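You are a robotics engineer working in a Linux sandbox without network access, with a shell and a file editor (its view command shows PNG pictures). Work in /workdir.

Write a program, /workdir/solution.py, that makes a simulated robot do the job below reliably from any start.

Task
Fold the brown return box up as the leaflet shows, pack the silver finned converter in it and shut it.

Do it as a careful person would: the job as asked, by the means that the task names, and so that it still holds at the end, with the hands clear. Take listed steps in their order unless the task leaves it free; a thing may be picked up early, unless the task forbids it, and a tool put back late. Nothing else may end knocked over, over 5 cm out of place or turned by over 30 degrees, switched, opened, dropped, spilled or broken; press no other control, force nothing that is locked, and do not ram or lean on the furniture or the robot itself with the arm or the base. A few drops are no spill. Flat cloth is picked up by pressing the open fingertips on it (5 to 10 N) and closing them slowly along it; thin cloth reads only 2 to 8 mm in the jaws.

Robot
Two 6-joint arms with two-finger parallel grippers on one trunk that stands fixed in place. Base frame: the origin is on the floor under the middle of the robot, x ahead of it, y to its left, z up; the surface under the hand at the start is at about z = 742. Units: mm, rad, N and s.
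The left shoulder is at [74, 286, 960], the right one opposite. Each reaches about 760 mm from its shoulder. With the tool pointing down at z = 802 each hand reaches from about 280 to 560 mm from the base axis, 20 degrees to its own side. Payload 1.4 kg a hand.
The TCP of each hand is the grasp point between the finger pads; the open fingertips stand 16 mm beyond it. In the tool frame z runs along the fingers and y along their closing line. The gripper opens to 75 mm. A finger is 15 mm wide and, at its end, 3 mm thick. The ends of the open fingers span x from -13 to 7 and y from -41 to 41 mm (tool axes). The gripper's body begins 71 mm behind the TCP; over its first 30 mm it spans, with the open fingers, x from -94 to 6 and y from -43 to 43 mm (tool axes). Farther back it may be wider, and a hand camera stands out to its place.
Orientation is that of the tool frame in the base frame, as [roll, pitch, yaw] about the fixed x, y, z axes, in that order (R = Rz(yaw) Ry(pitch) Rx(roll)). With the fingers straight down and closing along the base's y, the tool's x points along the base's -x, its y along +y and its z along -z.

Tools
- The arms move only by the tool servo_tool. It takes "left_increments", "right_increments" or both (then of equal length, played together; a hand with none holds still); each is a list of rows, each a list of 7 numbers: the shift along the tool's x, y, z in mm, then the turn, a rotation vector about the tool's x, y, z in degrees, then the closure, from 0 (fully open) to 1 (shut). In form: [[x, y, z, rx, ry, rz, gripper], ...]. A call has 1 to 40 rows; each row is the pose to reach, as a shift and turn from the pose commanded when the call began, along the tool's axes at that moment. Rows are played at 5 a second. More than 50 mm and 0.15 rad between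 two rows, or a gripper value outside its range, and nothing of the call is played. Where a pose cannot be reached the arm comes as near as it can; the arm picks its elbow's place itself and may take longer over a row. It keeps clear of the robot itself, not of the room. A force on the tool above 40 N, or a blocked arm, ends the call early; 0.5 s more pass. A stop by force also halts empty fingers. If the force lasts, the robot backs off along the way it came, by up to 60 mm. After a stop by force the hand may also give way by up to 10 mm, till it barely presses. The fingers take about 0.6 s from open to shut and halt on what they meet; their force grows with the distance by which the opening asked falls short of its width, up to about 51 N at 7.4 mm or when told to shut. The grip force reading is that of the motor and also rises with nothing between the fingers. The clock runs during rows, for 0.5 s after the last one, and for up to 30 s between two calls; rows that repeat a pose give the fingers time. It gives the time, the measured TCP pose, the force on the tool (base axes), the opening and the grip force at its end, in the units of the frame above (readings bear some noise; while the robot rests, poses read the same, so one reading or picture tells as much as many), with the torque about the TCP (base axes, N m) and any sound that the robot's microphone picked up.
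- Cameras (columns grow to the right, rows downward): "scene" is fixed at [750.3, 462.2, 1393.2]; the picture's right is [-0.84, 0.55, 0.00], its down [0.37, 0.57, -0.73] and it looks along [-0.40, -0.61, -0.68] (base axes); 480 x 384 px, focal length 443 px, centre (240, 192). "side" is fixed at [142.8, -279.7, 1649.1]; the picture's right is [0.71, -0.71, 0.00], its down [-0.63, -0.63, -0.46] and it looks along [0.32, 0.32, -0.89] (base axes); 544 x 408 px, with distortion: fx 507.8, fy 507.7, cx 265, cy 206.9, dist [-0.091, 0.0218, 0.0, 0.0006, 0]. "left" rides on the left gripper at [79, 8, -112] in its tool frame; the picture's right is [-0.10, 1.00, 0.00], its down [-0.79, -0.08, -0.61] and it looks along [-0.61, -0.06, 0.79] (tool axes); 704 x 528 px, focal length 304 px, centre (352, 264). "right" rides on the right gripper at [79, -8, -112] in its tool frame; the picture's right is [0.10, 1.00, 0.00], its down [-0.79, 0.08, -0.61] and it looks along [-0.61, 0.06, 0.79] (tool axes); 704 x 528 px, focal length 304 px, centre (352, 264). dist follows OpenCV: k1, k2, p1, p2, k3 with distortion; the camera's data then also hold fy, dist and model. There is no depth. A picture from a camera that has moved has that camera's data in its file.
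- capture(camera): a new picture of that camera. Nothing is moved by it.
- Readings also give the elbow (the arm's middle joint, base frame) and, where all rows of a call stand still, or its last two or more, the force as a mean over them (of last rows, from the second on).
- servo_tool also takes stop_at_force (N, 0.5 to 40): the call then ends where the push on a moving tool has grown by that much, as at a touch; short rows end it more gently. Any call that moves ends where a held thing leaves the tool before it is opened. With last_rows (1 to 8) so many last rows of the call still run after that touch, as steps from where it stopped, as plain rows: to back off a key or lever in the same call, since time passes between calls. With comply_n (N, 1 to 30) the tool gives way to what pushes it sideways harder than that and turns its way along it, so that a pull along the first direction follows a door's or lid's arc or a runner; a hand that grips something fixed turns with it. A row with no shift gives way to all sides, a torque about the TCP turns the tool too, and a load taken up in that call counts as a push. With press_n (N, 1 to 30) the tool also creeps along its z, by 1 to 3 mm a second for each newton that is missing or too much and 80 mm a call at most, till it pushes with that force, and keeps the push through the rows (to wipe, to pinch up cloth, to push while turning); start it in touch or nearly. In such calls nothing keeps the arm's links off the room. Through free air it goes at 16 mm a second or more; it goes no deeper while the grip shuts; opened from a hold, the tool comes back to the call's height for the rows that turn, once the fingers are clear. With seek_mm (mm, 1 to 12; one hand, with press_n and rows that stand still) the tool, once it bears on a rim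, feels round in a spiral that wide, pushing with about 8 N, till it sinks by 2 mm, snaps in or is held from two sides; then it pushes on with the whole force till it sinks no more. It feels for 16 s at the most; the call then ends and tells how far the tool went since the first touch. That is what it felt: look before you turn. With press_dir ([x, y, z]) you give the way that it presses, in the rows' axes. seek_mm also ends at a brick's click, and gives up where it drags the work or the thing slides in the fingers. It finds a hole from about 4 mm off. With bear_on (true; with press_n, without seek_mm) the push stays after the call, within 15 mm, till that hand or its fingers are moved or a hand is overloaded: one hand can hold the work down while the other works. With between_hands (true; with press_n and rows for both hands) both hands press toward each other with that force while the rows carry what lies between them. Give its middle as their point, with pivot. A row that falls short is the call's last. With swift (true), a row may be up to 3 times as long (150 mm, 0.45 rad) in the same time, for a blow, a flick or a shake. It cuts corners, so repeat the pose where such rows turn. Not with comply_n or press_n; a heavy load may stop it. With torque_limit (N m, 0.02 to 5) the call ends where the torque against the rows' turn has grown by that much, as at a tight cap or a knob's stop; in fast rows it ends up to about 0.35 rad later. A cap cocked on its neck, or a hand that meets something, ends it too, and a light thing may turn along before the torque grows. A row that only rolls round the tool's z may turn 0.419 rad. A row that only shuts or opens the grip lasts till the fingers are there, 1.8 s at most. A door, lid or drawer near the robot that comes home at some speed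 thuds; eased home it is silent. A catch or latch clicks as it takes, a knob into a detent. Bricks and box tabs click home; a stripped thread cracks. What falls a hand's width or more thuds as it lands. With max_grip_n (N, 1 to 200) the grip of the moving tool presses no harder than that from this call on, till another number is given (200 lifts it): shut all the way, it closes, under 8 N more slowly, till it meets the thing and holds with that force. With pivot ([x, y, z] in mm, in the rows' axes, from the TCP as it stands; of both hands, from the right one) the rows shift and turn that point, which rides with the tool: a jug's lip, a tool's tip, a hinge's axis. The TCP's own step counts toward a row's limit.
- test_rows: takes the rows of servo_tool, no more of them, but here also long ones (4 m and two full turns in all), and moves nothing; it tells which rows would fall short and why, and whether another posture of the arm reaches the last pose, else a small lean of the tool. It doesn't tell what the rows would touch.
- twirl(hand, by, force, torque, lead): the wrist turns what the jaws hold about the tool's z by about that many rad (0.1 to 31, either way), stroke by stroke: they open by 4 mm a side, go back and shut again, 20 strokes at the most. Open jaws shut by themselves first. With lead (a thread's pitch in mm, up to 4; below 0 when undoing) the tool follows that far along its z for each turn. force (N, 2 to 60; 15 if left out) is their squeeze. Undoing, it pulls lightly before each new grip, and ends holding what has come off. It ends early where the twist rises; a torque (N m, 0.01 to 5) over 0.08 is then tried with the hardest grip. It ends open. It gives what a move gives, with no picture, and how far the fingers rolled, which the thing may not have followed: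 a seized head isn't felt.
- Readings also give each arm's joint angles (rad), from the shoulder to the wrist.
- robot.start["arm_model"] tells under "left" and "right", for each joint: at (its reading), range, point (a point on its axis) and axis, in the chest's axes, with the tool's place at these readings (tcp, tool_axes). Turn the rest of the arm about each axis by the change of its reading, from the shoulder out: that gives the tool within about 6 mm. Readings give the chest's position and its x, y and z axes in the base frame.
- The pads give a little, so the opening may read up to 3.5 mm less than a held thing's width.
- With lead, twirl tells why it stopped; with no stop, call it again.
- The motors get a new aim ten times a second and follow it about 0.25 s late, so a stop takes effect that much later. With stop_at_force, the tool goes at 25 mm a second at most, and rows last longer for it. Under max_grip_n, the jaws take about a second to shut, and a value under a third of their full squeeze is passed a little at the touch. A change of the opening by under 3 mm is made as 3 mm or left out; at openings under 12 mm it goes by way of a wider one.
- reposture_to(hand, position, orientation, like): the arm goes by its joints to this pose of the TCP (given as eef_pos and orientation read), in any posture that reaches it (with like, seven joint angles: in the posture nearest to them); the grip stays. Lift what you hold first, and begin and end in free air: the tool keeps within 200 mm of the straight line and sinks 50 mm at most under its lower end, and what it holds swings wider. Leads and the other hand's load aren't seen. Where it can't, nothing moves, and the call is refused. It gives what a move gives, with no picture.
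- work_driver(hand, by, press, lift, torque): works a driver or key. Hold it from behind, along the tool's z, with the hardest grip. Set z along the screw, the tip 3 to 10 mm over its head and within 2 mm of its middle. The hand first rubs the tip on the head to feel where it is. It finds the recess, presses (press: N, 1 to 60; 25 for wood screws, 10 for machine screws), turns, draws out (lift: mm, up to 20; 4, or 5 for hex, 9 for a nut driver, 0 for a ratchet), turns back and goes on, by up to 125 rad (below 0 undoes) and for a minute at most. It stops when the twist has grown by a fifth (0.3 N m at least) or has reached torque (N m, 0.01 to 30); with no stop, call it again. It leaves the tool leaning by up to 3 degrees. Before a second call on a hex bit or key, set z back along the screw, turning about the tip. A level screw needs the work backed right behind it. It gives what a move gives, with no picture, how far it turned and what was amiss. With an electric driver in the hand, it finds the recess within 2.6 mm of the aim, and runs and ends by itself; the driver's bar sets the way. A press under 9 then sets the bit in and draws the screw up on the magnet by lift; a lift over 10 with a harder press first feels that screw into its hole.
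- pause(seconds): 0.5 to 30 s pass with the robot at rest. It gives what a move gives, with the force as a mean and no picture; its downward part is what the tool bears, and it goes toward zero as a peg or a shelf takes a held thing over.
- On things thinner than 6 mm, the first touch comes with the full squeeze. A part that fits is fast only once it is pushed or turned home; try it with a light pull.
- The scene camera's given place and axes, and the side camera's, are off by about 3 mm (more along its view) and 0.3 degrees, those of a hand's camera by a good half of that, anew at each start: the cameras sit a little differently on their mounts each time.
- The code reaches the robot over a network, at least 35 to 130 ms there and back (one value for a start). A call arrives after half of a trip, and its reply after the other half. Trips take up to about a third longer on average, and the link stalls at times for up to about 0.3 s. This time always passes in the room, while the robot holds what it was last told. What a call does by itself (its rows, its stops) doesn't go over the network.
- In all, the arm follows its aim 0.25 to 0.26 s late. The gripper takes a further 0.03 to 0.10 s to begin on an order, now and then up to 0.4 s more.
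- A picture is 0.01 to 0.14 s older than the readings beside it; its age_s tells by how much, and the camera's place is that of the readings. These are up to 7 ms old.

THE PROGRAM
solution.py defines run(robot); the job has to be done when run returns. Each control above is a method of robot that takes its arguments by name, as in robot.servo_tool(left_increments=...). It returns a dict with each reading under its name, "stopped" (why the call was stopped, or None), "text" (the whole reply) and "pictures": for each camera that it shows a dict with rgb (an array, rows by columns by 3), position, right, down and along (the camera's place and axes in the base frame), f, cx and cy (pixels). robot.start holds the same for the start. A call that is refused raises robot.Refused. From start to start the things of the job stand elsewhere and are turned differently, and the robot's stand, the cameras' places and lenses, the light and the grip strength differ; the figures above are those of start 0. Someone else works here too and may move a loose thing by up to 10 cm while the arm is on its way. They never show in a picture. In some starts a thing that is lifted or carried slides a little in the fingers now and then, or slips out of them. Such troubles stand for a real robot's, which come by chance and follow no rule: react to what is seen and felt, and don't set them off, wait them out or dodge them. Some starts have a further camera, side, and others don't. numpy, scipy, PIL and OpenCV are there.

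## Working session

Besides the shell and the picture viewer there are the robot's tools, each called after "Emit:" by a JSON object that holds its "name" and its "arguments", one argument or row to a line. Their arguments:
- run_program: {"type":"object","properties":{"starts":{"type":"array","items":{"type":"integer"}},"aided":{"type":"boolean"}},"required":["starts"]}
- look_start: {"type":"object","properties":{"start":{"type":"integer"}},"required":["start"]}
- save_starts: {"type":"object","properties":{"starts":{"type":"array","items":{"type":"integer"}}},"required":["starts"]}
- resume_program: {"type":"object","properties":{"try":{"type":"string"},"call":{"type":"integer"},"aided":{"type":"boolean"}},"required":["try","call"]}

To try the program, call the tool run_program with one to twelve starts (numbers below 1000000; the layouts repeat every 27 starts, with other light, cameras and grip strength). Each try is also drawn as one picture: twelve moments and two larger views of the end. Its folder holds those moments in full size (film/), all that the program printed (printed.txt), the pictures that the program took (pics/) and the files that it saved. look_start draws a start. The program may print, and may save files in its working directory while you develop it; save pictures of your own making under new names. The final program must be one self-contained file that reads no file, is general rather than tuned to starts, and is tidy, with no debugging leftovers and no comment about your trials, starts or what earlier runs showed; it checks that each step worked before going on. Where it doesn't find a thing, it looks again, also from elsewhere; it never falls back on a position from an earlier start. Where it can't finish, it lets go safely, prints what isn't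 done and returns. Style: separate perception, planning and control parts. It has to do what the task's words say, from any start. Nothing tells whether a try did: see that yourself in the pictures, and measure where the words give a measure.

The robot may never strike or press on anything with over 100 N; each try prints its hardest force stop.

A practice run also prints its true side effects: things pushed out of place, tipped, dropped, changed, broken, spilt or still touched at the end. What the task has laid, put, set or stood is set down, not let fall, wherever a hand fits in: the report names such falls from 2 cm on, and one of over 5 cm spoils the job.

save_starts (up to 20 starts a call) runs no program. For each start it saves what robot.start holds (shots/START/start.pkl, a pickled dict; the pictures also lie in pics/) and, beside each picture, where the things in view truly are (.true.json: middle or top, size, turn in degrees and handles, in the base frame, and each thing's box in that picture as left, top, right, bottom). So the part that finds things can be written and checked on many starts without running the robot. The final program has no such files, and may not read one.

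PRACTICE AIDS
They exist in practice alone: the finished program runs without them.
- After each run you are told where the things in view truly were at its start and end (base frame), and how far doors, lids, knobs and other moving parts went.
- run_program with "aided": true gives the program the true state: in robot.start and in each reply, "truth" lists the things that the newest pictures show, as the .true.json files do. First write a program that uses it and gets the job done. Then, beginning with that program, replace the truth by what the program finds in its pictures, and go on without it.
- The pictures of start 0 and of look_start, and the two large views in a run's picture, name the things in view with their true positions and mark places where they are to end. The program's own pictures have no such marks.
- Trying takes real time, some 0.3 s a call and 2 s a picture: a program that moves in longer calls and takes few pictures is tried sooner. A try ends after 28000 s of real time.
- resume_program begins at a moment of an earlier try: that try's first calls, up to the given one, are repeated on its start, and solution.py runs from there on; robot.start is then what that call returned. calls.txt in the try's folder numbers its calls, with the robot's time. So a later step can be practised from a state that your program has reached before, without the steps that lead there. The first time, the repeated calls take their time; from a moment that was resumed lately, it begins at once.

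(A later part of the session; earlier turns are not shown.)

View /workdir/v/a.png

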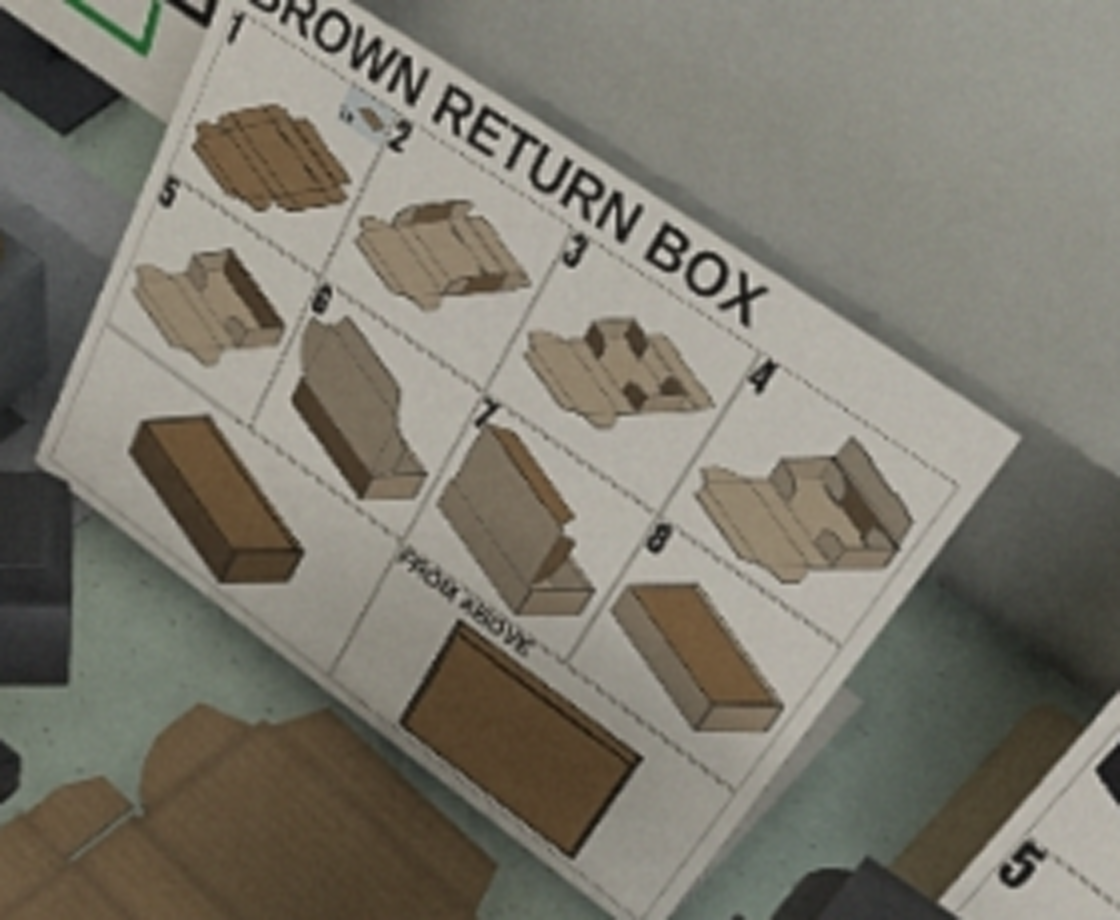

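View /workdir/v/b.png

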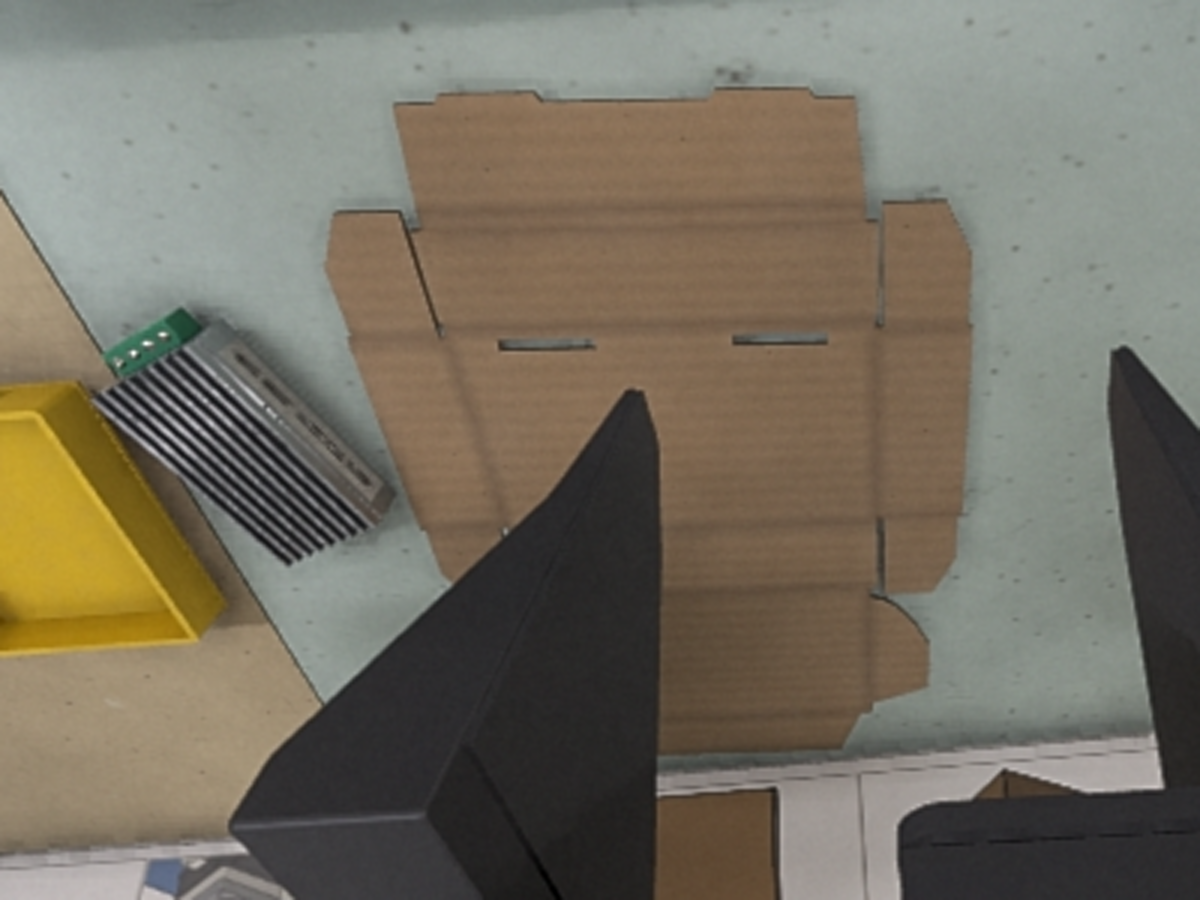

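```bash
cd /workdir; python3 -c "
import cv2,numpy as np
for k,rng in enumerate([range(0,9),range(9,18),range(18,27)]):
    ims=[cv2.putText(cv2.imread(f'shots/{s}/pics/000_scene.png'),str(s),(5,25),0,0.8,(0,0,255),2) for s in rng]
    cv2.imwrite(f'v/scene{k}.png',np.vstack([np.hstack(ims[i*3:i*3+3]) for i in range(3)]))
"
python3 -c "
import json,glob,pickle
for s in range(40):
    st=pickle.load(open(f'/workdir/shots/{s}/start.pkl','rb'))
    print(s,st['left_eef_pos'],st['right_eef_pos'],st['chest position'],list(st['pictures']),st['pictures']['scene']['position'],st['pictures']['scene']['rgb'].shape,st['pictures']['scene']['f'],st['pictures']['left']['rgb'].shape,st['pictures']['left']['f'], st['pictures']['left'].get('dist'))
"
```

```text
0 [270.2, 40.4, 952.4] [335.4, -278.2, 951.9] [0.0, -0.0, 960.0] ['scene', 'right', 'left', 'side'] [ 750.3  462.2 1393.2] (384, 480, 3) 442.9 (528, 704, 3) 303.8 None
1 [359.1, 161.2, 951.1] [318.4, -97.4, 951.3] [0.1, 0.1, 960.1] ['scene', 'right', 'left', 'side'] [-242.8  961.1 2037.9] (384, 480, 3) 527.5 (528, 704, 3) 303.8 None
2 [321.0, 230.5, 985.4] [314.5, -108.8, 951.3] [0.1, -0.0, 959.9] ['scene', 'right', 'left', 'side'] [-357.2 -539.5 2136.4] (384, 480, 3) 527.5 (528, 704, 3) 303.8 None
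3 [358.5, 167.1, 951.2] [273.6, -445.1, 1014.0] [0.0, 0.0, 959.8] ['scene', 'right', 'left', 'side'] [  15.2  558.3 1365.1] (384, 480, 3) 454.2 (528, 704, 3) 303.8 None
4 [288.4, 267.1, 1003.5] [375.0, -449.2, 950.5] [-0.0, -0.0, 960.1] ['scene', 'right', 'left', 'side'] [ 262.7  628.9 1495.5] (384, 480, 3) 486.3 (528, 704, 3) 303.8 None
5 [341.1, 200.5, 951.4] [280.7, -436.1, 1000.9] [-0.0, 0.0, 959.9] ['scene', 'right', 'left', 'side'] [ 152.2 -592.6 1627.3] (384, 480, 3) 434.7 (528, 704, 3) 303.8 None
6 [323.2, 226.4, 1008.5] [318.4, -97.4, 951.5] [-0.1, -0.1, 959.9] ['scene', 'right', 'left', 'side'] [ 446.  -630.9 1370. ] (384, 480, 3) 423.2 (528, 704, 3) 303.8 None
7 [304.9, 135.3, 978.8] [303.6, -139.3, 1019.4] [0.1, 0.0, 959.9] ['scene', 'right', 'left', 'side'] [ 155.7 -995.6 1496.6] (384, 480, 3) 527.5 (528, 704, 3) 303.8 None
8 [316.8, 233.9, 950.9] [367.2, -464.4, 949.9] [0.2, 0.1, 959.9] ['scene', 'right', 'left', 'side'] [-228.7 -837.9 1753.6] (384, 480, 3) 527.5 (528, 704, 3) 303.8 None
9 [288.9, 167.4, 1016.6] [309.0, -124.1, 951.7] [-0.1, -0.0, 960.1] ['scene', 'right', 'left', 'side'] [  98.9  572.3 1455.4] (384, 480, 3) 527.5 (528, 704, 3) 303.8 None
10 [325.5, 224.1, 995.2] [278.2, -438.6, 991.2] [0.1, 0.1, 960.1] ['scene', 'right', 'left', 'side'] [ 386.1 -666.4 1556.9] (384, 480, 3) 527.5 (528, 704, 3) 303.8 None
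11 [335.8, 209.6, 990.7] [271.3, -448.7, 995.9] [0.1, -0.1, 960.0] ['scene', 'right', 'left', 'side'] [-214.3 -586.1 1879.1] (384, 480, 3) 527.5 (528, 704, 3) 303.8 None
12 [283.5, 275.7, 979.5] [271.9, 7.4, 951.3] [-0.2, 0.0, 959.9] ['scene', 'right', 'left', 'side'] [ -44.1 1353.6 1864.9] (384, 480, 3) 527.5 (528, 704, 3) 303.8 None
13 [317.8, 234.1, 950.9] [373.6, -452.4, 949.6] [-0.2, -0.0, 960.1] ['scene', 'right', 'left', 'side'] [ -104.  -1045.7  2164.5] (384, 480, 3) 527.5 (528, 704, 3) 303.8 None
14 [321.8, 231.1, 950.8] [269.9, -44.7, 979.7] [-0.1, 0.0, 959.7] ['scene', 'right', 'left', 'side'] [ 666.3 -346.2 1505.5] (384, 480, 3) 429.6 (528, 704, 3) 303.8 None
15 [317.1, 236.3, 950.7] [313.5, -112.1, 951.2] [-0.0, -0.0, 960.1] ['scene', 'right', 'left', 'side'] [-573.4 1462.9 2047.3] (384, 480, 3) 527.5 (528, 704, 3) 303.8 None
16 [359.9, 163.6, 951.5] [338.8, -510.4, 951.6] [-0.1, 0.0, 960.1] ['scene', 'right', 'left', 'side'] [  28.6 -611.7 1574.6] (384, 480, 3) 463.1 (528, 704, 3) 303.8 None
17 [366.2, 235.7, 950.9] [269.4, -45.0, 951.3] [-0.1, -0.0, 960.0] ['scene', 'right', 'left', 'side'] [ 686.5 -301.4 1486.7] (384, 480, 3) 469.6 (528, 704, 3) 303.8 None
18 [352.7, 178.4, 951.2] [282.4, -435.5, 950.1] [-0.1, 0.0, 960.0] ['scene', 'right', 'left', 'side'] [  48.1  660.6 1432.3] (384, 480, 3) 446.4 (528, 704, 3) 303.8 None
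19 [323.6, 227.7, 951.4] [317.4, -101.7, 975.2] [-0.1, -0.2, 960.0] ['scene', 'right', 'left', 'side'] [ 632. -513. 1340.] (384, 480, 3) 486.4 (528, 704, 3) 303.8 None
20 [354.6, 269.6, 951.5] [268.9, -51.1, 951.3] [0.0, 0.0, 959.8] ['scene', 'right', 'left', 'side'] [  87.6 -582.6 1347.5] (384, 480, 3) 477.6 (528, 704, 3) 303.8 None
21 [356.6, 292.9, 953.9] [272.1, 0.9, 951.3] [-0.1, 0.1, 960.1] ['scene', 'right', 'left', 'side'] [ 233.2 -800.  1608.9] (384, 480, 3) 527.5 (528, 704, 3) 303.8 None
22 [323.4, 348.2, 973.8] [306.6, -378.0, 949.2] [0.0, -0.0, 960.0] ['scene', 'right', 'left', 'side'] [ 709.1 -552.4 1543.7] (384, 480, 3) 527.5 (528, 704, 3) 303.8 None
23 [339.5, 200.5, 950.9] [367.0, -464.2, 950.6] [0.1, 0.2, 959.9] ['scene', 'right', 'left', 'side'] [ 160.9 1033.5 1589.6] (384, 480, 3) 527.5 (528, 704, 3) 303.8 None
24 [376.6, 279.6, 950.9] [301.6, -396.7, 948.9] [-0.1, -0.0, 960.0] ['scene', 'right', 'left', 'side'] [-418.3 -885.4 2050. ] (384, 480, 3) 527.5 (528, 704, 3) 303.8 None
25 [311.0, 120.0, 951.7] [354.8, -172.3, 951.2] [-0.0, -0.1, 960.1] ['scene', 'right', 'left', 'side'] [ 187.2  618.1 1385.9] (384, 480, 3) 527.5 (528, 704, 3) 303.8 None
26 [346.7, 303.8, 951.2] [307.7, -379.5, 947.5] [-0.1, -0.1, 960.1] ['scene', 'right', 'left', 'side'] [ -24.2 1045.1 1530. ] (384, 480, 3) 527.5 (528, 704, 3) 303.8 None
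27 [324.2, 81.1, 951.7] [332.3, -212.4, 974.5] [0.1, -0.1, 960.0] ['scene', 'right', 'left', 'side'] [ 121.   505.9 1432.6] (384, 480, 3) 472.2 (528, 704, 3) 303.8 None
28 [352.6, 174.7, 951.0] [319.3, -94.6, 972.3] [-0.1, -0.0, 960.1] ['scene', 'right', 'left', 'side'] [ 105.6  661.3 1880.5] (384, 480, 3) 527.5 (528, 704, 3) 303.8 None
29 [298.1, 150.5, 1003.0] [285.7, -432.1, 949.6] [0.0, 0.1, 960.0] ['scene', 'right', 'left', 'side'] [ 142.3  622.7 1437.6] (384, 480, 3) 491.8 (528, 704, 3) 303.8 None
30 [356.4, 168.3, 951.6] [318.0, -94.0, 951.4] [0.1, 0.1, 959.9] ['scene', 'right', 'left', 'side'] [-183.7  810.8 1503.9] (384, 480, 3) 527.5 (528, 704, 3) 303.8 None
31 [313.8, 237.3, 1024.3] [297.3, -407.7, 987.9] [0.2, -0.0, 960.0] ['scene', 'right', 'left', 'side'] [  -9.4 -414.9 1622.5] (384, 480, 3) 454.3 (528, 704, 3) 303.8 None
32 [323.3, 227.0, 951.0] [351.4, -488.0, 949.7] [0.1, 0.0, 960.1] ['scene', 'right', 'left', 'side'] [ -747.3 -1342.7  2282.9] (384, 480, 3) 527.5 (528, 704, 3) 303.8 None
33 [335.9, 210.1, 950.5] [323.5, -78.2, 951.5] [0.2, -0.0, 960.1] ['scene', 'right', 'left', 'side'] [ 470.  -490.3 1536.6] (384, 480, 3) 426.4 (528, 704, 3) 303.8 None
34 [303.0, 141.0, 1007.2] [373.4, -187.3, 950.8] [-0.0, -0.2, 960.1] ['scene', 'right', 'left', 'side'] [  92.   593.9 1412.1] (384, 480, 3) 445.5 (528, 704, 3) 303.8 None
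35 [376.2, 210.9, 951.3] [319.2, -96.6, 951.3] [-0.0, 0.1, 960.1] ['scene', 'right', 'left', 'side'] [ 131.2  636.3 1449.4] (384, 480, 3) 527.5 (528, 704, 3) 303.8 None
36 [281.6, 179.6, 1021.7] [276.9, -442.4, 993.1] [-0.1, -0.1, 960.0] ['scene', 'right', 'left', 'side'] [ 185.2 -592.7 1643.1] (384, 480, 3) 416.1 (528, 704, 3) 303.8 None
37 [333.5, 210.7, 950.6] [278.7, -439.5, 1010.2] [-0.1, 0.0, 960.0] ['scene', 'right', 'left', 'side'] [ 706.2  524.6 1398.5] (384, 480, 3) 460.2 (528, 704, 3) 303.8 None
38 [359.2, 165.7, 951.3] [271.4, -448.3, 974.8] [-0.1, 0.1, 960.1] ['scene', 'right', 'left', 'side'] [  95.4 -535.2 1633.4] (384, 480, 3) 391.5 (528, 704, 3) 303.8 None
39 [295.4, 263.2, 1006.4] [271.8, -10.8, 981.9] [0.1, 0.1, 960.1] ['scene', 'right', 'left', 'side'] [  89.3  711.8 1478.8] (384, 480, 3) 421.2 (528, 704, 3) 303.8 None
```

View /workdir/v/scene0.png

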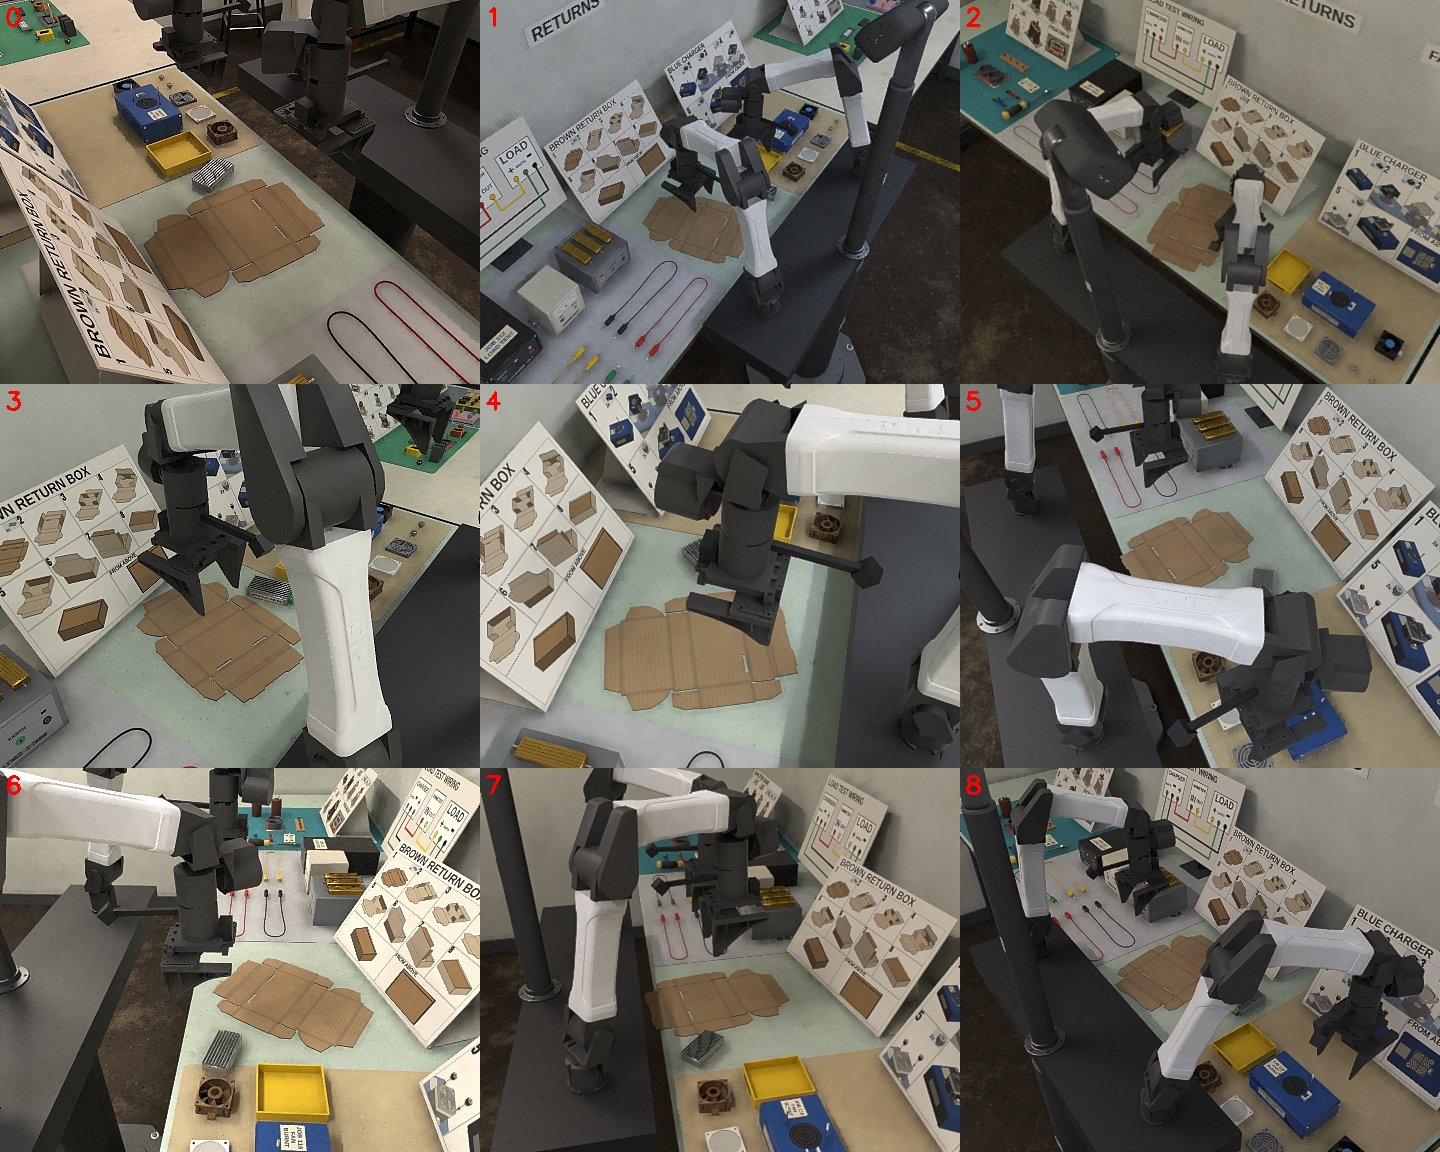

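View /workdir/v/scene1.png

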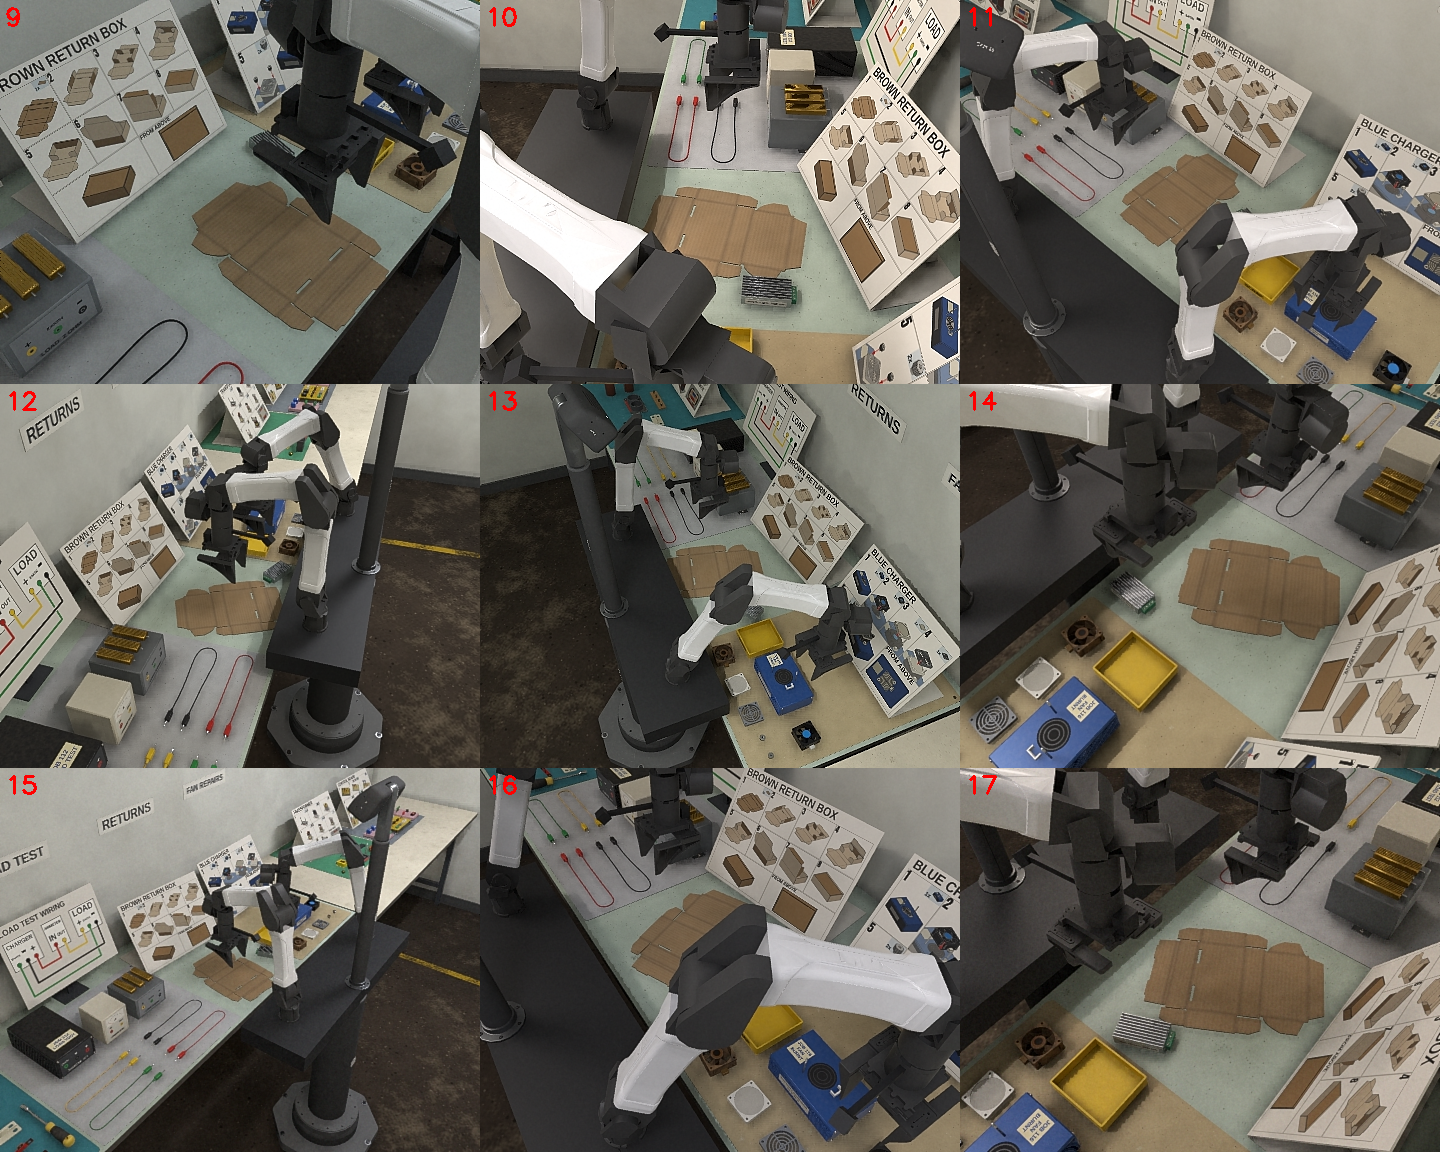

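View /workdir/v/scene2.png

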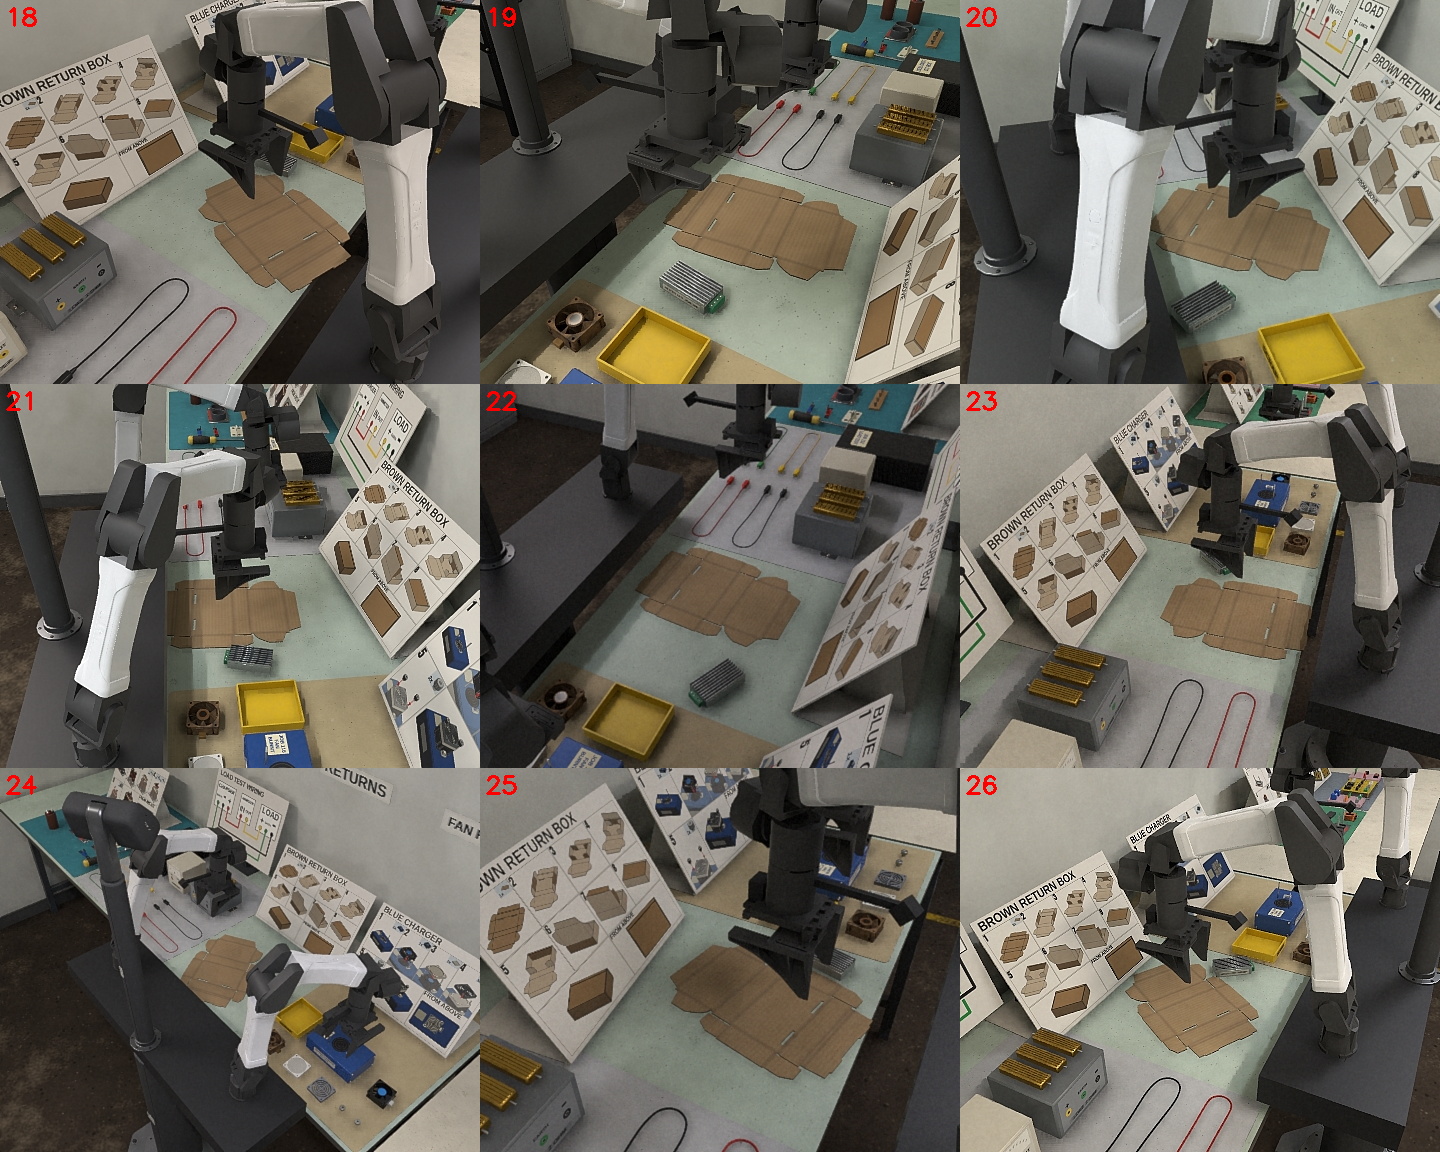

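```bash
cd /workdir; pip list 2>/dev/null | head -40; which gcc g++ cc; mkdir -p dev; cat > dev/base.py <<'EOF'
import numpy as np, cv2, pickle, time
from scipy.spatial.transform import Rotation as Rot
np.set_printoptions(precision=2, suppress=True, linewidth=200)

def pose(R, p):
    T = np.eye(4); T[:3, :3] = R; T[:3, 3] = p
    return T
def rx(a): return Rot.from_euler('x', a, degrees=True).as_matrix()
def ry(a): return Rot.from_euler('y', a, degrees=True).as_matrix()
def rz(a): return Rot.from_euler('z', a, degrees=True).as_matrix()
DOWN = np.diag([-1., 1., -1.])
def read_pose(r, h):
    return pose(Rot.from_euler('xyz', r[h + '_orientation']).as_matrix(), r[h + '_eef_pos'])
def interp(A, B, step=30., turn=0.1):
    w = Rot.from_matrix(A[:3, :3].T @ B[:3, :3]).as_rotvec()
    n = max(1, int(np.ceil(max(np.linalg.norm(B[:3, 3] - A[:3, 3]) / step, np.linalg.norm(w) / turn))))
    return [pose(A[:3, :3] @ Rot.from_rotvec(w * k / n).as_matrix(), A[:3, 3] + (B[:3, 3] - A[:3, 3]) * k / n) for k in range(1, n + 1)]

class Bot:
    def __init__(s, robot):
        s.r = robot; s.last = robot.start
        s.cmd = {h: read_pose(robot.start, h) for h in ('left', 'right')}
        s.grip = {h: 1 - robot.start[h + '_opening'] / 75. for h in ('left', 'right')}
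        s.log = []
    def rows(s, h, poses, grips):
        inv = np.linalg.inv(s.cmd[h]); out = []
        for T, g in zip(poses, grips):
            D = inv @ T
            out.append([*map(float, D[:3, 3]), *map(float, np.degrees(Rot.from_matrix(D[:3, :3]).as_rotvec())), float(np.clip(g, 0, 1))])
        return out
    def play(s, paths, grips=None, **kw):
        n = max(len(p) for p in paths.values())
        paths = {h: list(p) + [p[-1]] * (n - len(p)) for h, p in paths.items()}
        G = {}
        for h in paths:
            g = (grips or {}).get(h, s.grip[h])
            G[h] = [g] * n if np.isscalar(g) else list(g) + [g[-1]] * (n - len(g))
        for i in range(0, n, 40):
            args = {h + '_increments': s.rows(h, paths[h][i:i + 40], G[h][i:i + 40]) for h in paths}
            s.last = s.r.servo_tool(**args, **kw)
            for h in paths:
                s.cmd[h] = paths[h][i:i + 40][-1]; s.grip[h] = G[h][i:i + 40][-1]
            s.log.append(dict(kind='move', cmd={h: T.copy() for h, T in s.cmd.items()}, r={k: v for k, v in s.last.items() if k != 'pictures'}))
            if s.last['stopped']:
                print('STOPPED', s.last['stopped'])
                for h in paths: s.cmd[h] = read_pose(s.last, h)
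                break
        return s.last
    def go(s, step=30., turn=0.1, grips=None, **targets):
        return s.play({h: interp(s.cmd[h], T, step, turn) for h, T in targets.items()}, grips)
    def show(s, h, tag=''):
        M = read_pose(s.last, h); D = np.linalg.inv(s.cmd[h]) @ M
        print(tag, h, 't=%.1f' % s.last['time_s'], 'pos', M[:3, 3], 'lag', M[:3, 3] - s.cmd[h][:3, 3], 'rot', np.degrees(Rot.from_matrix(D[:3, :3]).as_rotvec()), 'F', s.last[h + '_force'], 'open', s.last[h + '_opening'])
    def snap(s, cam):
        r = s.r.capture(camera=cam)
        s.log.append(dict(kind='pic', cam=cam, cmd={h: T.copy() for h, T in s.cmd.items()}, r=r))
        return r
    def save(s, name='log.pkl'):
        pickle.dump(dict(start=s.r.start, log=s.log), open(name, 'wb'))
EOF
cat > dev/e1.py <<'EOF'
def run(robot):
    b = Bot(robot)
    r = b.go(left=pose(DOWN, [330, 200, 980]), right=pose(DOWN, [330, -280, 980]))
    print(r['text']); print(r.keys(), list(r.get('pictures', {})))
    b.show('left'); b.show('right')
    r = b.snap('scene'); print(r['text'], r.keys())
    b.snap('side')
    for R, p in [(ry(30) @ DOWN, [380, -20, 900]), (ry(30) @ DOWN, [450, -20, 860]), (ry(30) @ DOWN, [300, -20, 860]), (ry(-15) @ DOWN, [470, 0, 930]), (ry(-15) @ DOWN, [470, -100, 930]),(ry(-15) @ DOWN, [470, 70, 930])]:
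        b.go(left=pose(R, p)); b.show('left'); b.snap('left')
    b.go(left=pose(DOWN, [330, 250, 980]))
    for R, p in [(ry(30) @ DOWN, [380, -40, 900]), (ry(30) @ DOWN, [450, -90, 860]), (ry(30) @ DOWN, [330, -170, 840])]:
        b.go(right=pose(R, p)); b.show('right'); b.snap('right')
    b.save()
EOF
cat dev/base.py dev/e1.py > solution.py
```

```text
which: no gcc in (/usr/local/sbin:/usr/local/bin:/usr/sbin:/usr/bin:/sbin:/bin)
which: no g++ in (/usr/local/sbin:/usr/local/bin:/usr/sbin:/usr/bin:/sbin:/bin)
which: no cc in (/usr/local/sbin:/usr/local/bin:/usr/sbin:/usr/bin:/sbin:/bin)
```

Emit:
{"name": "run_program", "arguments": {
  "starts": [0],
  "aided": true
}}

```text
start 0: the program ran to its end; ended at 18 s after 22 calls; force stops 0; side effects: none; picture: runs/003_start0/film.png
truly, at the start (base frame, mm): brown return box middle [394.0, -33.0, 741.0], turned -93.0 degrees; silver finned converter middle [377.0, -201.0, 752.0], turned -158.0 degrees; brown return box inside top [396.0, -33.0, 743.0], turned -93.0 degrees; burnt fan middle [279.0, -330.0, 754.0], turned -96.0 degrees; brown return box left front ear middle [330.0, 71.0, 741.0], turned to -0.0 degrees (shut 90.0, open 0.0); tray middle [410.0, -310.0, 754.0], turned -90.0 degrees; brown return box inner wall middle [282.0, -27.0, 741.0], turned to 0.0 degrees (shut 90.0, open 0.0); brown return box wall top middle [303.0, -28.0, 741.0], turned to -0.0 degrees (shut 90.0, open 0.0); brown return box front wall middle [326.0, -30.0, 741.0], turned to -0.0 degrees (shut 90.0, open 0.0); brown return box left side middle [400.0, 67.0, 741.0], turned to 0.0 degrees (shut 90.0, open 0.0); brown return box right front ear middle [319.0, -130.0, 741.0], turned to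 -0.0 degrees (shut 90.0, open 0.0); brown return box right side middle [388.0, -134.0, 741.0], turned to 0.0 degrees (shut 90.0, open 0.0); white dust filter middle [279.0, -435.0, 747.0], turned -87.0 degrees; brown return box right back ear middle [456.0, -137.0, 741.0], turned to 0.0 degrees (shut 90.0, open 0.0); blue charger middle [404.0, -485.0, 795.0], turned -90.0 degrees; brown return box left back ear middle [467.0, 63.0, 741.0], turned to 0.0 degrees (shut 90.0, open 0.0)
truly, at the end (base frame, mm): brown return box middle [394.0, -33.0, 741.0], turned -93.0 degrees; silver finned converter middle [377.0, -201.0, 752.0], turned -158.0 degrees; brown return box inside top [396.0, -33.0, 743.0], turned -93.0 degrees; burnt fan middle [279.0, -330.0, 754.0], turned -96.0 degrees; brown return box right front ear middle [319.0, -130.0, 741.0], turned to -0.0 degrees (shut 90.0, open 0.0); brown return box right side middle [388.0, -134.0, 741.0], turned to 0.0 degrees (shut 90.0, open 0.0); tray middle [410.0, -310.0, 754.0], turned -90.0 degrees; white dust filter middle [279.0, -435.0, 747.0], turned -87.0 degrees; brown return box inner wall middle [282.0, -27.0, 741.0], turned to 0.0 degrees (shut 90.0, open 0.0); brown return box wall top middle [303.0, -28.0, 741.0], turned to -0.0 degrees (shut 90.0, open 0.0); brown return box front wall middle [326.0, -30.0, 741.0], turned to -0.0 degrees (shut 90.0, open 0.0); brown return box right back ear middle [456.0, -137.0, 741.0], turned to 0.0 degrees (shut 90.0, open 0.0); red banana plug middle [307.0, 472.0, 748.0], turned -90.0 degrees; blue charger middle [404.0, -485.0, 795.0], turned -90.0 degrees; brown return box back wall middle [462.0, -37.0, 741.0], turned to 0.0 degrees (shut 90.0, open 0.0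); brown return box right lid wing middle [522.0, -131.0, 741.0], turned to 0.0 degrees (shut 90.0, open 0.0)
truly, parts that move: brown return box left front ear turns from 90 (shut) to 0 (open) degrees: -0 at the start, -0 to -0 on the way, -0 at the end; brown return box inner wall turns from 90 (shut) to 0 (open) degrees: 0 at the start, 0 to 0 on the way, 0 at the end; brown return box wall top turns from 90 (shut) to 0 (open) degrees: -0 at the start, -0 to -0 on the way, -0 at the end; brown return box front wall turns from 90 (shut) to 0 (open) degrees: -0 at the start, -0 to -0 on the way, -0 at the end; brown return box left side turns from 90 (shut) to 0 (open) degrees: 0 at the start, 0 to 0 on the way, 0 at the end; brown return box right front ear turns from 90 (shut) to 0 (open) degrees: -0 at the start, -0 to -0 on the way, -0 at the end; brown return box right side turns from 90 (shut) to 0 (open) degrees: 0 at the start, 0 to 0 on the way, 0 at the end; brown return box right back ear turns from 90 (shut) to 0 (open) degrees: 0 at the start, 0 to 0 on the way, 0 at the end
: 0.1
left_joint angles: [0.311, 0.22, 0.0, 1.592, 1.33, 1.573, 0.309]
left_elbow: [133.9, 276.1, 1218.1]
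right_eef_pos: [330.4, -279.6, 976.6]
right_orientation: [3.138, -0.007, -3.142]
right_force: [0.1, 0.5, -0.8]
right_ft_torque: [0.02, -0.04, 0.01]
right_opening: 74.9
right_gripper_force: 0.2
right_joint angles: [0.063, 0.169, 0.0, 1.656, 1.323, 1.567, 0.063]
right_elbow: [124.1, -295.9, 1220.1]
left joints allow a turn about the tool's z of: [2.443, -1.745]
right joints allow a turn about the tool's z of: [2.094, -2.269]
chest position: [0.0, -0.0, 960.0]
chest axes: [[1.0, 0.0, 0.0], [0.0, 1.0, 0.0], [0.0, 0.0, 1.0]]
dict_keys(['stopped', 'text', 'time_s', 'left_eef_pos', 'left_orientation', 'left_force', 'left_ft_torque', 'left_opening', 'left_gripper_force', 'left_joint angles', 'left_elbow', 'right_eef_pos', 'right_orientation', 'right_force', 'right_ft_torque', 'right_opening', 'right_gripper_force', 'right_joint angles', 'right_elbow', "left joints allow a turn about the tool's z of", "right joints allow a turn about the tool's z of", 'chest position', 'chest axes', 'truth', 'pictures']) []
 left t=1.8 pos [329.8 199.6 977.2] lag [-0.2 -0.4 -2.8] rot [-0.09 -0.    0.09] F [-0.5, -0.8, 0.0] open 74.9
 right t=1.8 pos [ 330.4 -279.6  976.6] lag [ 0.4  0.4 -3.4] rot [-0.21  0.4   0.02] F [0.1, 0.5, -0.8] open 74.9
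taken dict_keys(['stopped', 'text', 'taken', 'truth', 'pictures'])
 left t=3.4 pos [354.5 105.  942.9] lag [-25.5 125.   42.9] rot [  0.6  -17.97   0.41] F [-3.6, 2.2, -1.6] open 74.9
 left t=4.2 pos [361.8 102.7 939.9] lag [-88.2 122.7  79.9] rot [  0.81 -18.54   0.34] F [-2.2, 1.4, -1.1] open 74.9
 left t=5.9 pos [219.2 103.2 894.5] lag [-80.8 123.2  34.5] rot [ -0.02 -17.11  -0.21] F [2.7, -0.8, 0.4] open 74.9
 left t=8.2 pos [ 355.9  123.3 1009.1] lag [-114.1  123.3   79.1] rot [ -0.12 -16.28   0.16] F [-1.0, 0.6, -2.3] open 74.9
 left t=9.6 pos [ 357.2   25.5 1014.1] lag [-112.8  125.5   84.1] rot [  0.63 -17.2   -0.33] F [-2.9, 4.7, -3.7] open 74.9
 left t=11.5 pos [ 357.5  193.4 1011.3] lag [-112.5  123.4   81.3] rot [  0.08 -17.09  -0.26] F [1.7, -1.7, 2.8] open 74.9
 right t=15.3 pos [ 357.  -153.8  936.4] lag [ -23.  -113.8   36.4] rot [ -0.13 -14.59  -0.22] F [-6.1, -3.5, -1.5] open 74.9
 right t=16.2 pos [ 364.6 -156.9  933. ] lag [-85.4 -66.9  73. ] rot [ -0.18 -14.42  -0.22] F [-2.2, -0.9, -1.2] open 74.9
 right t=17.8 pos [ 255.  -234.5  883.6] lag [-75.  -64.5  43.6] rot [ -0.34 -14.01  -0.13] F [4.0, 1.4, 0.3] open 74.9
```

```bash
cd /workdir; ls runs/003_start0 runs/003_start0/*/; cat runs/003_start0/calls.txt; python3 -c "
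import pickle
L=pickle.load(open('runs/003_start0/log.pkl','rb'))['log']
print(L[0]['r']['text']); print(L[3]['r']['text']); print(L[4]['r'].keys(), L[4]['r']['taken']); print({k:v for k,v in L[4]['r']['pictures']['left'].items() if k!='rgb'})
"; pip list 2>/dev/null | head; python3 -c "import numba" ; python3 -c "import matplotlib"
```

```text
runs/003_start0:
calls.txt
film
film.png
log.pkl
pics
printed.txt
solution.py

runs/003_start0/film/:
00_0s.png
01_0s.png
02_2s.png
03_2s.png
04_2s.png
05_8s.png
06_8s.png
07_14s.png
08_14s.png
09_14s.png
10_18s.png
11_18s.png

runs/003_start0/pics/:
000_left.json
000_left.png
000_right.json
000_right.png
000_scene.json
000_scene.png
000_side.json
000_side.png
002_scene.json
002_scene.png
003_side.json
003_side.png
005_left.json
005_left.png
007_left.json
007_left.png
009_left.json
009_left.png
012_left.json
012_left.png
014_left.json
014_left.png
016_left.json
016_left.png
020_right.json
020_right.png
022_right.json
022_right.png
024_right.json
024_right.png
1 1.8 s servo_tool
2 1.9 s capture
3 2.0 s capture
4 3.4 s servo_tool
5 3.4 s capture
6 4.2 s servo_tool
7 4.3 s capture
8 5.9 s servo_tool
9 6.0 s capture
10 8.2 s servo_tool
11 8.2 s capture
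12 9.6 s servo_tool
13 9.7 s capture
14 11.5 s servo_tool
15 11.6 s capture
16 13.8 s servo_tool
17 15.3 s servo_tool
18 15.4 s capture
19 16.2 s servo_tool
20 16.2 s capture
21 17.8 s servo_tool
22 17.9 s capture
time_s: 1.8
left_eef_pos: [329.8, 199.6, 977.2]
left_orientation: [3.14, 0.0, 3.14]
left_force: [-0.5, -0.8, 0.0]
left_ft_torque: [-0.01, 0.0, 0.04]
left_opening: 74.9
left_gripper_force: 0.1
left_joint angles: [0.311, 0.22, 0.0, 1.592, 1.33, 1.573, 0.309]
left_elbow: [133.9, 276.1, 1218.1]
right_eef_pos: [330.4, -279.6, 976.6]
right_orientation: [3.138, -0.007, -3.142]
right_force: [0.1, 0.5, -0.8]
right_ft_torque: [0.02, -0.04, 0.01]
right_opening: 74.9
right_gripper_force: 0.2
right_joint angles: [0.063, 0.169, 0.0, 1.656, 1.323, 1.567, 0.063]
right_elbow: [124.1, -295.9, 1220.1]
left joints allow a turn about the tool's z of: [2.443, -1.745]
right joints allow a turn about the tool's z of: [2.094, -2.269]
chest position: [0.0, -0.0, 960.0]
chest axes: [[1.0, 0.0, 0.0], [0.0, 1.0, 0.0], [0.0, 0.0, 1.0]]
time_s: 3.4
left_eef_pos: [354.5, 105.0, 942.9]
left_orientation: [-3.129, -0.21, 3.136]
left_force: [-3.6, 2.2, -1.6]
left_ft_torque: [-0.06, -0.13, -0.04]
left_opening: 74.9
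left_gripper_force: 0.1
left_joint angles: [0.478, 0.654, 0.0, 1.159, 1.51, 1.464, 0.466]
left_elbow: [220.1, 217.1, 1170.0]
left hand out of reach, approached as far as the arm can: row 4 (row 4: joint 4 at its end (1 is at the shoulder); short by 14.0 mm and 0.035 rad)
right_eef_pos: [330.4, -279.6, 976.7]
right_orientation: [3.138, -0.007, -3.142]
right_force: [-1.0, 0.4, -1.4]
right_ft_torque: [0.0, -0.03, 0.0]
right_opening: 74.9
right_gripper_force: 0.1
right_joint angles: [0.063, 0.169, 0.0, 1.656, 1.323, 1.567, 0.063]
right_elbow: [124.1, -295.9, 1220.1]
left joints allow a turn about the tool's z of: [0.349, -1.571]
chest position: [0.0, -0.0, 960.0]
chest axes: [[1.0, 0.0, 0.0], [0.0, 1.0, 0.0], [0.0, 0.0, 1.0]]
dict_keys(['stopped', 'text', 'taken', 'truth', 'pictures']) 
{'position': array([ 300.6,  114.2, 1069.3]), 'right': array([ 0.0973,  0.9948, -0.031 ]), 'down': array([ 0.897 , -0.0742,  0.436 ]), 'along': array([ 0.4314, -0.0702, -0.8995]), 'f': 303.8, 'cx': 352.0, 'cy': 264.0, 'age_s': 0.092}Traceback (most recent call last):
  File "<string>", line 1, in <module>
    import numba
ModuleNotFoundError: No module named 'numba'
Traceback (most recent call last):
  File "<string>", line 1, in <module>
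    import matplotlib
ModuleNotFoundError: No module named 'matplotlib'
```

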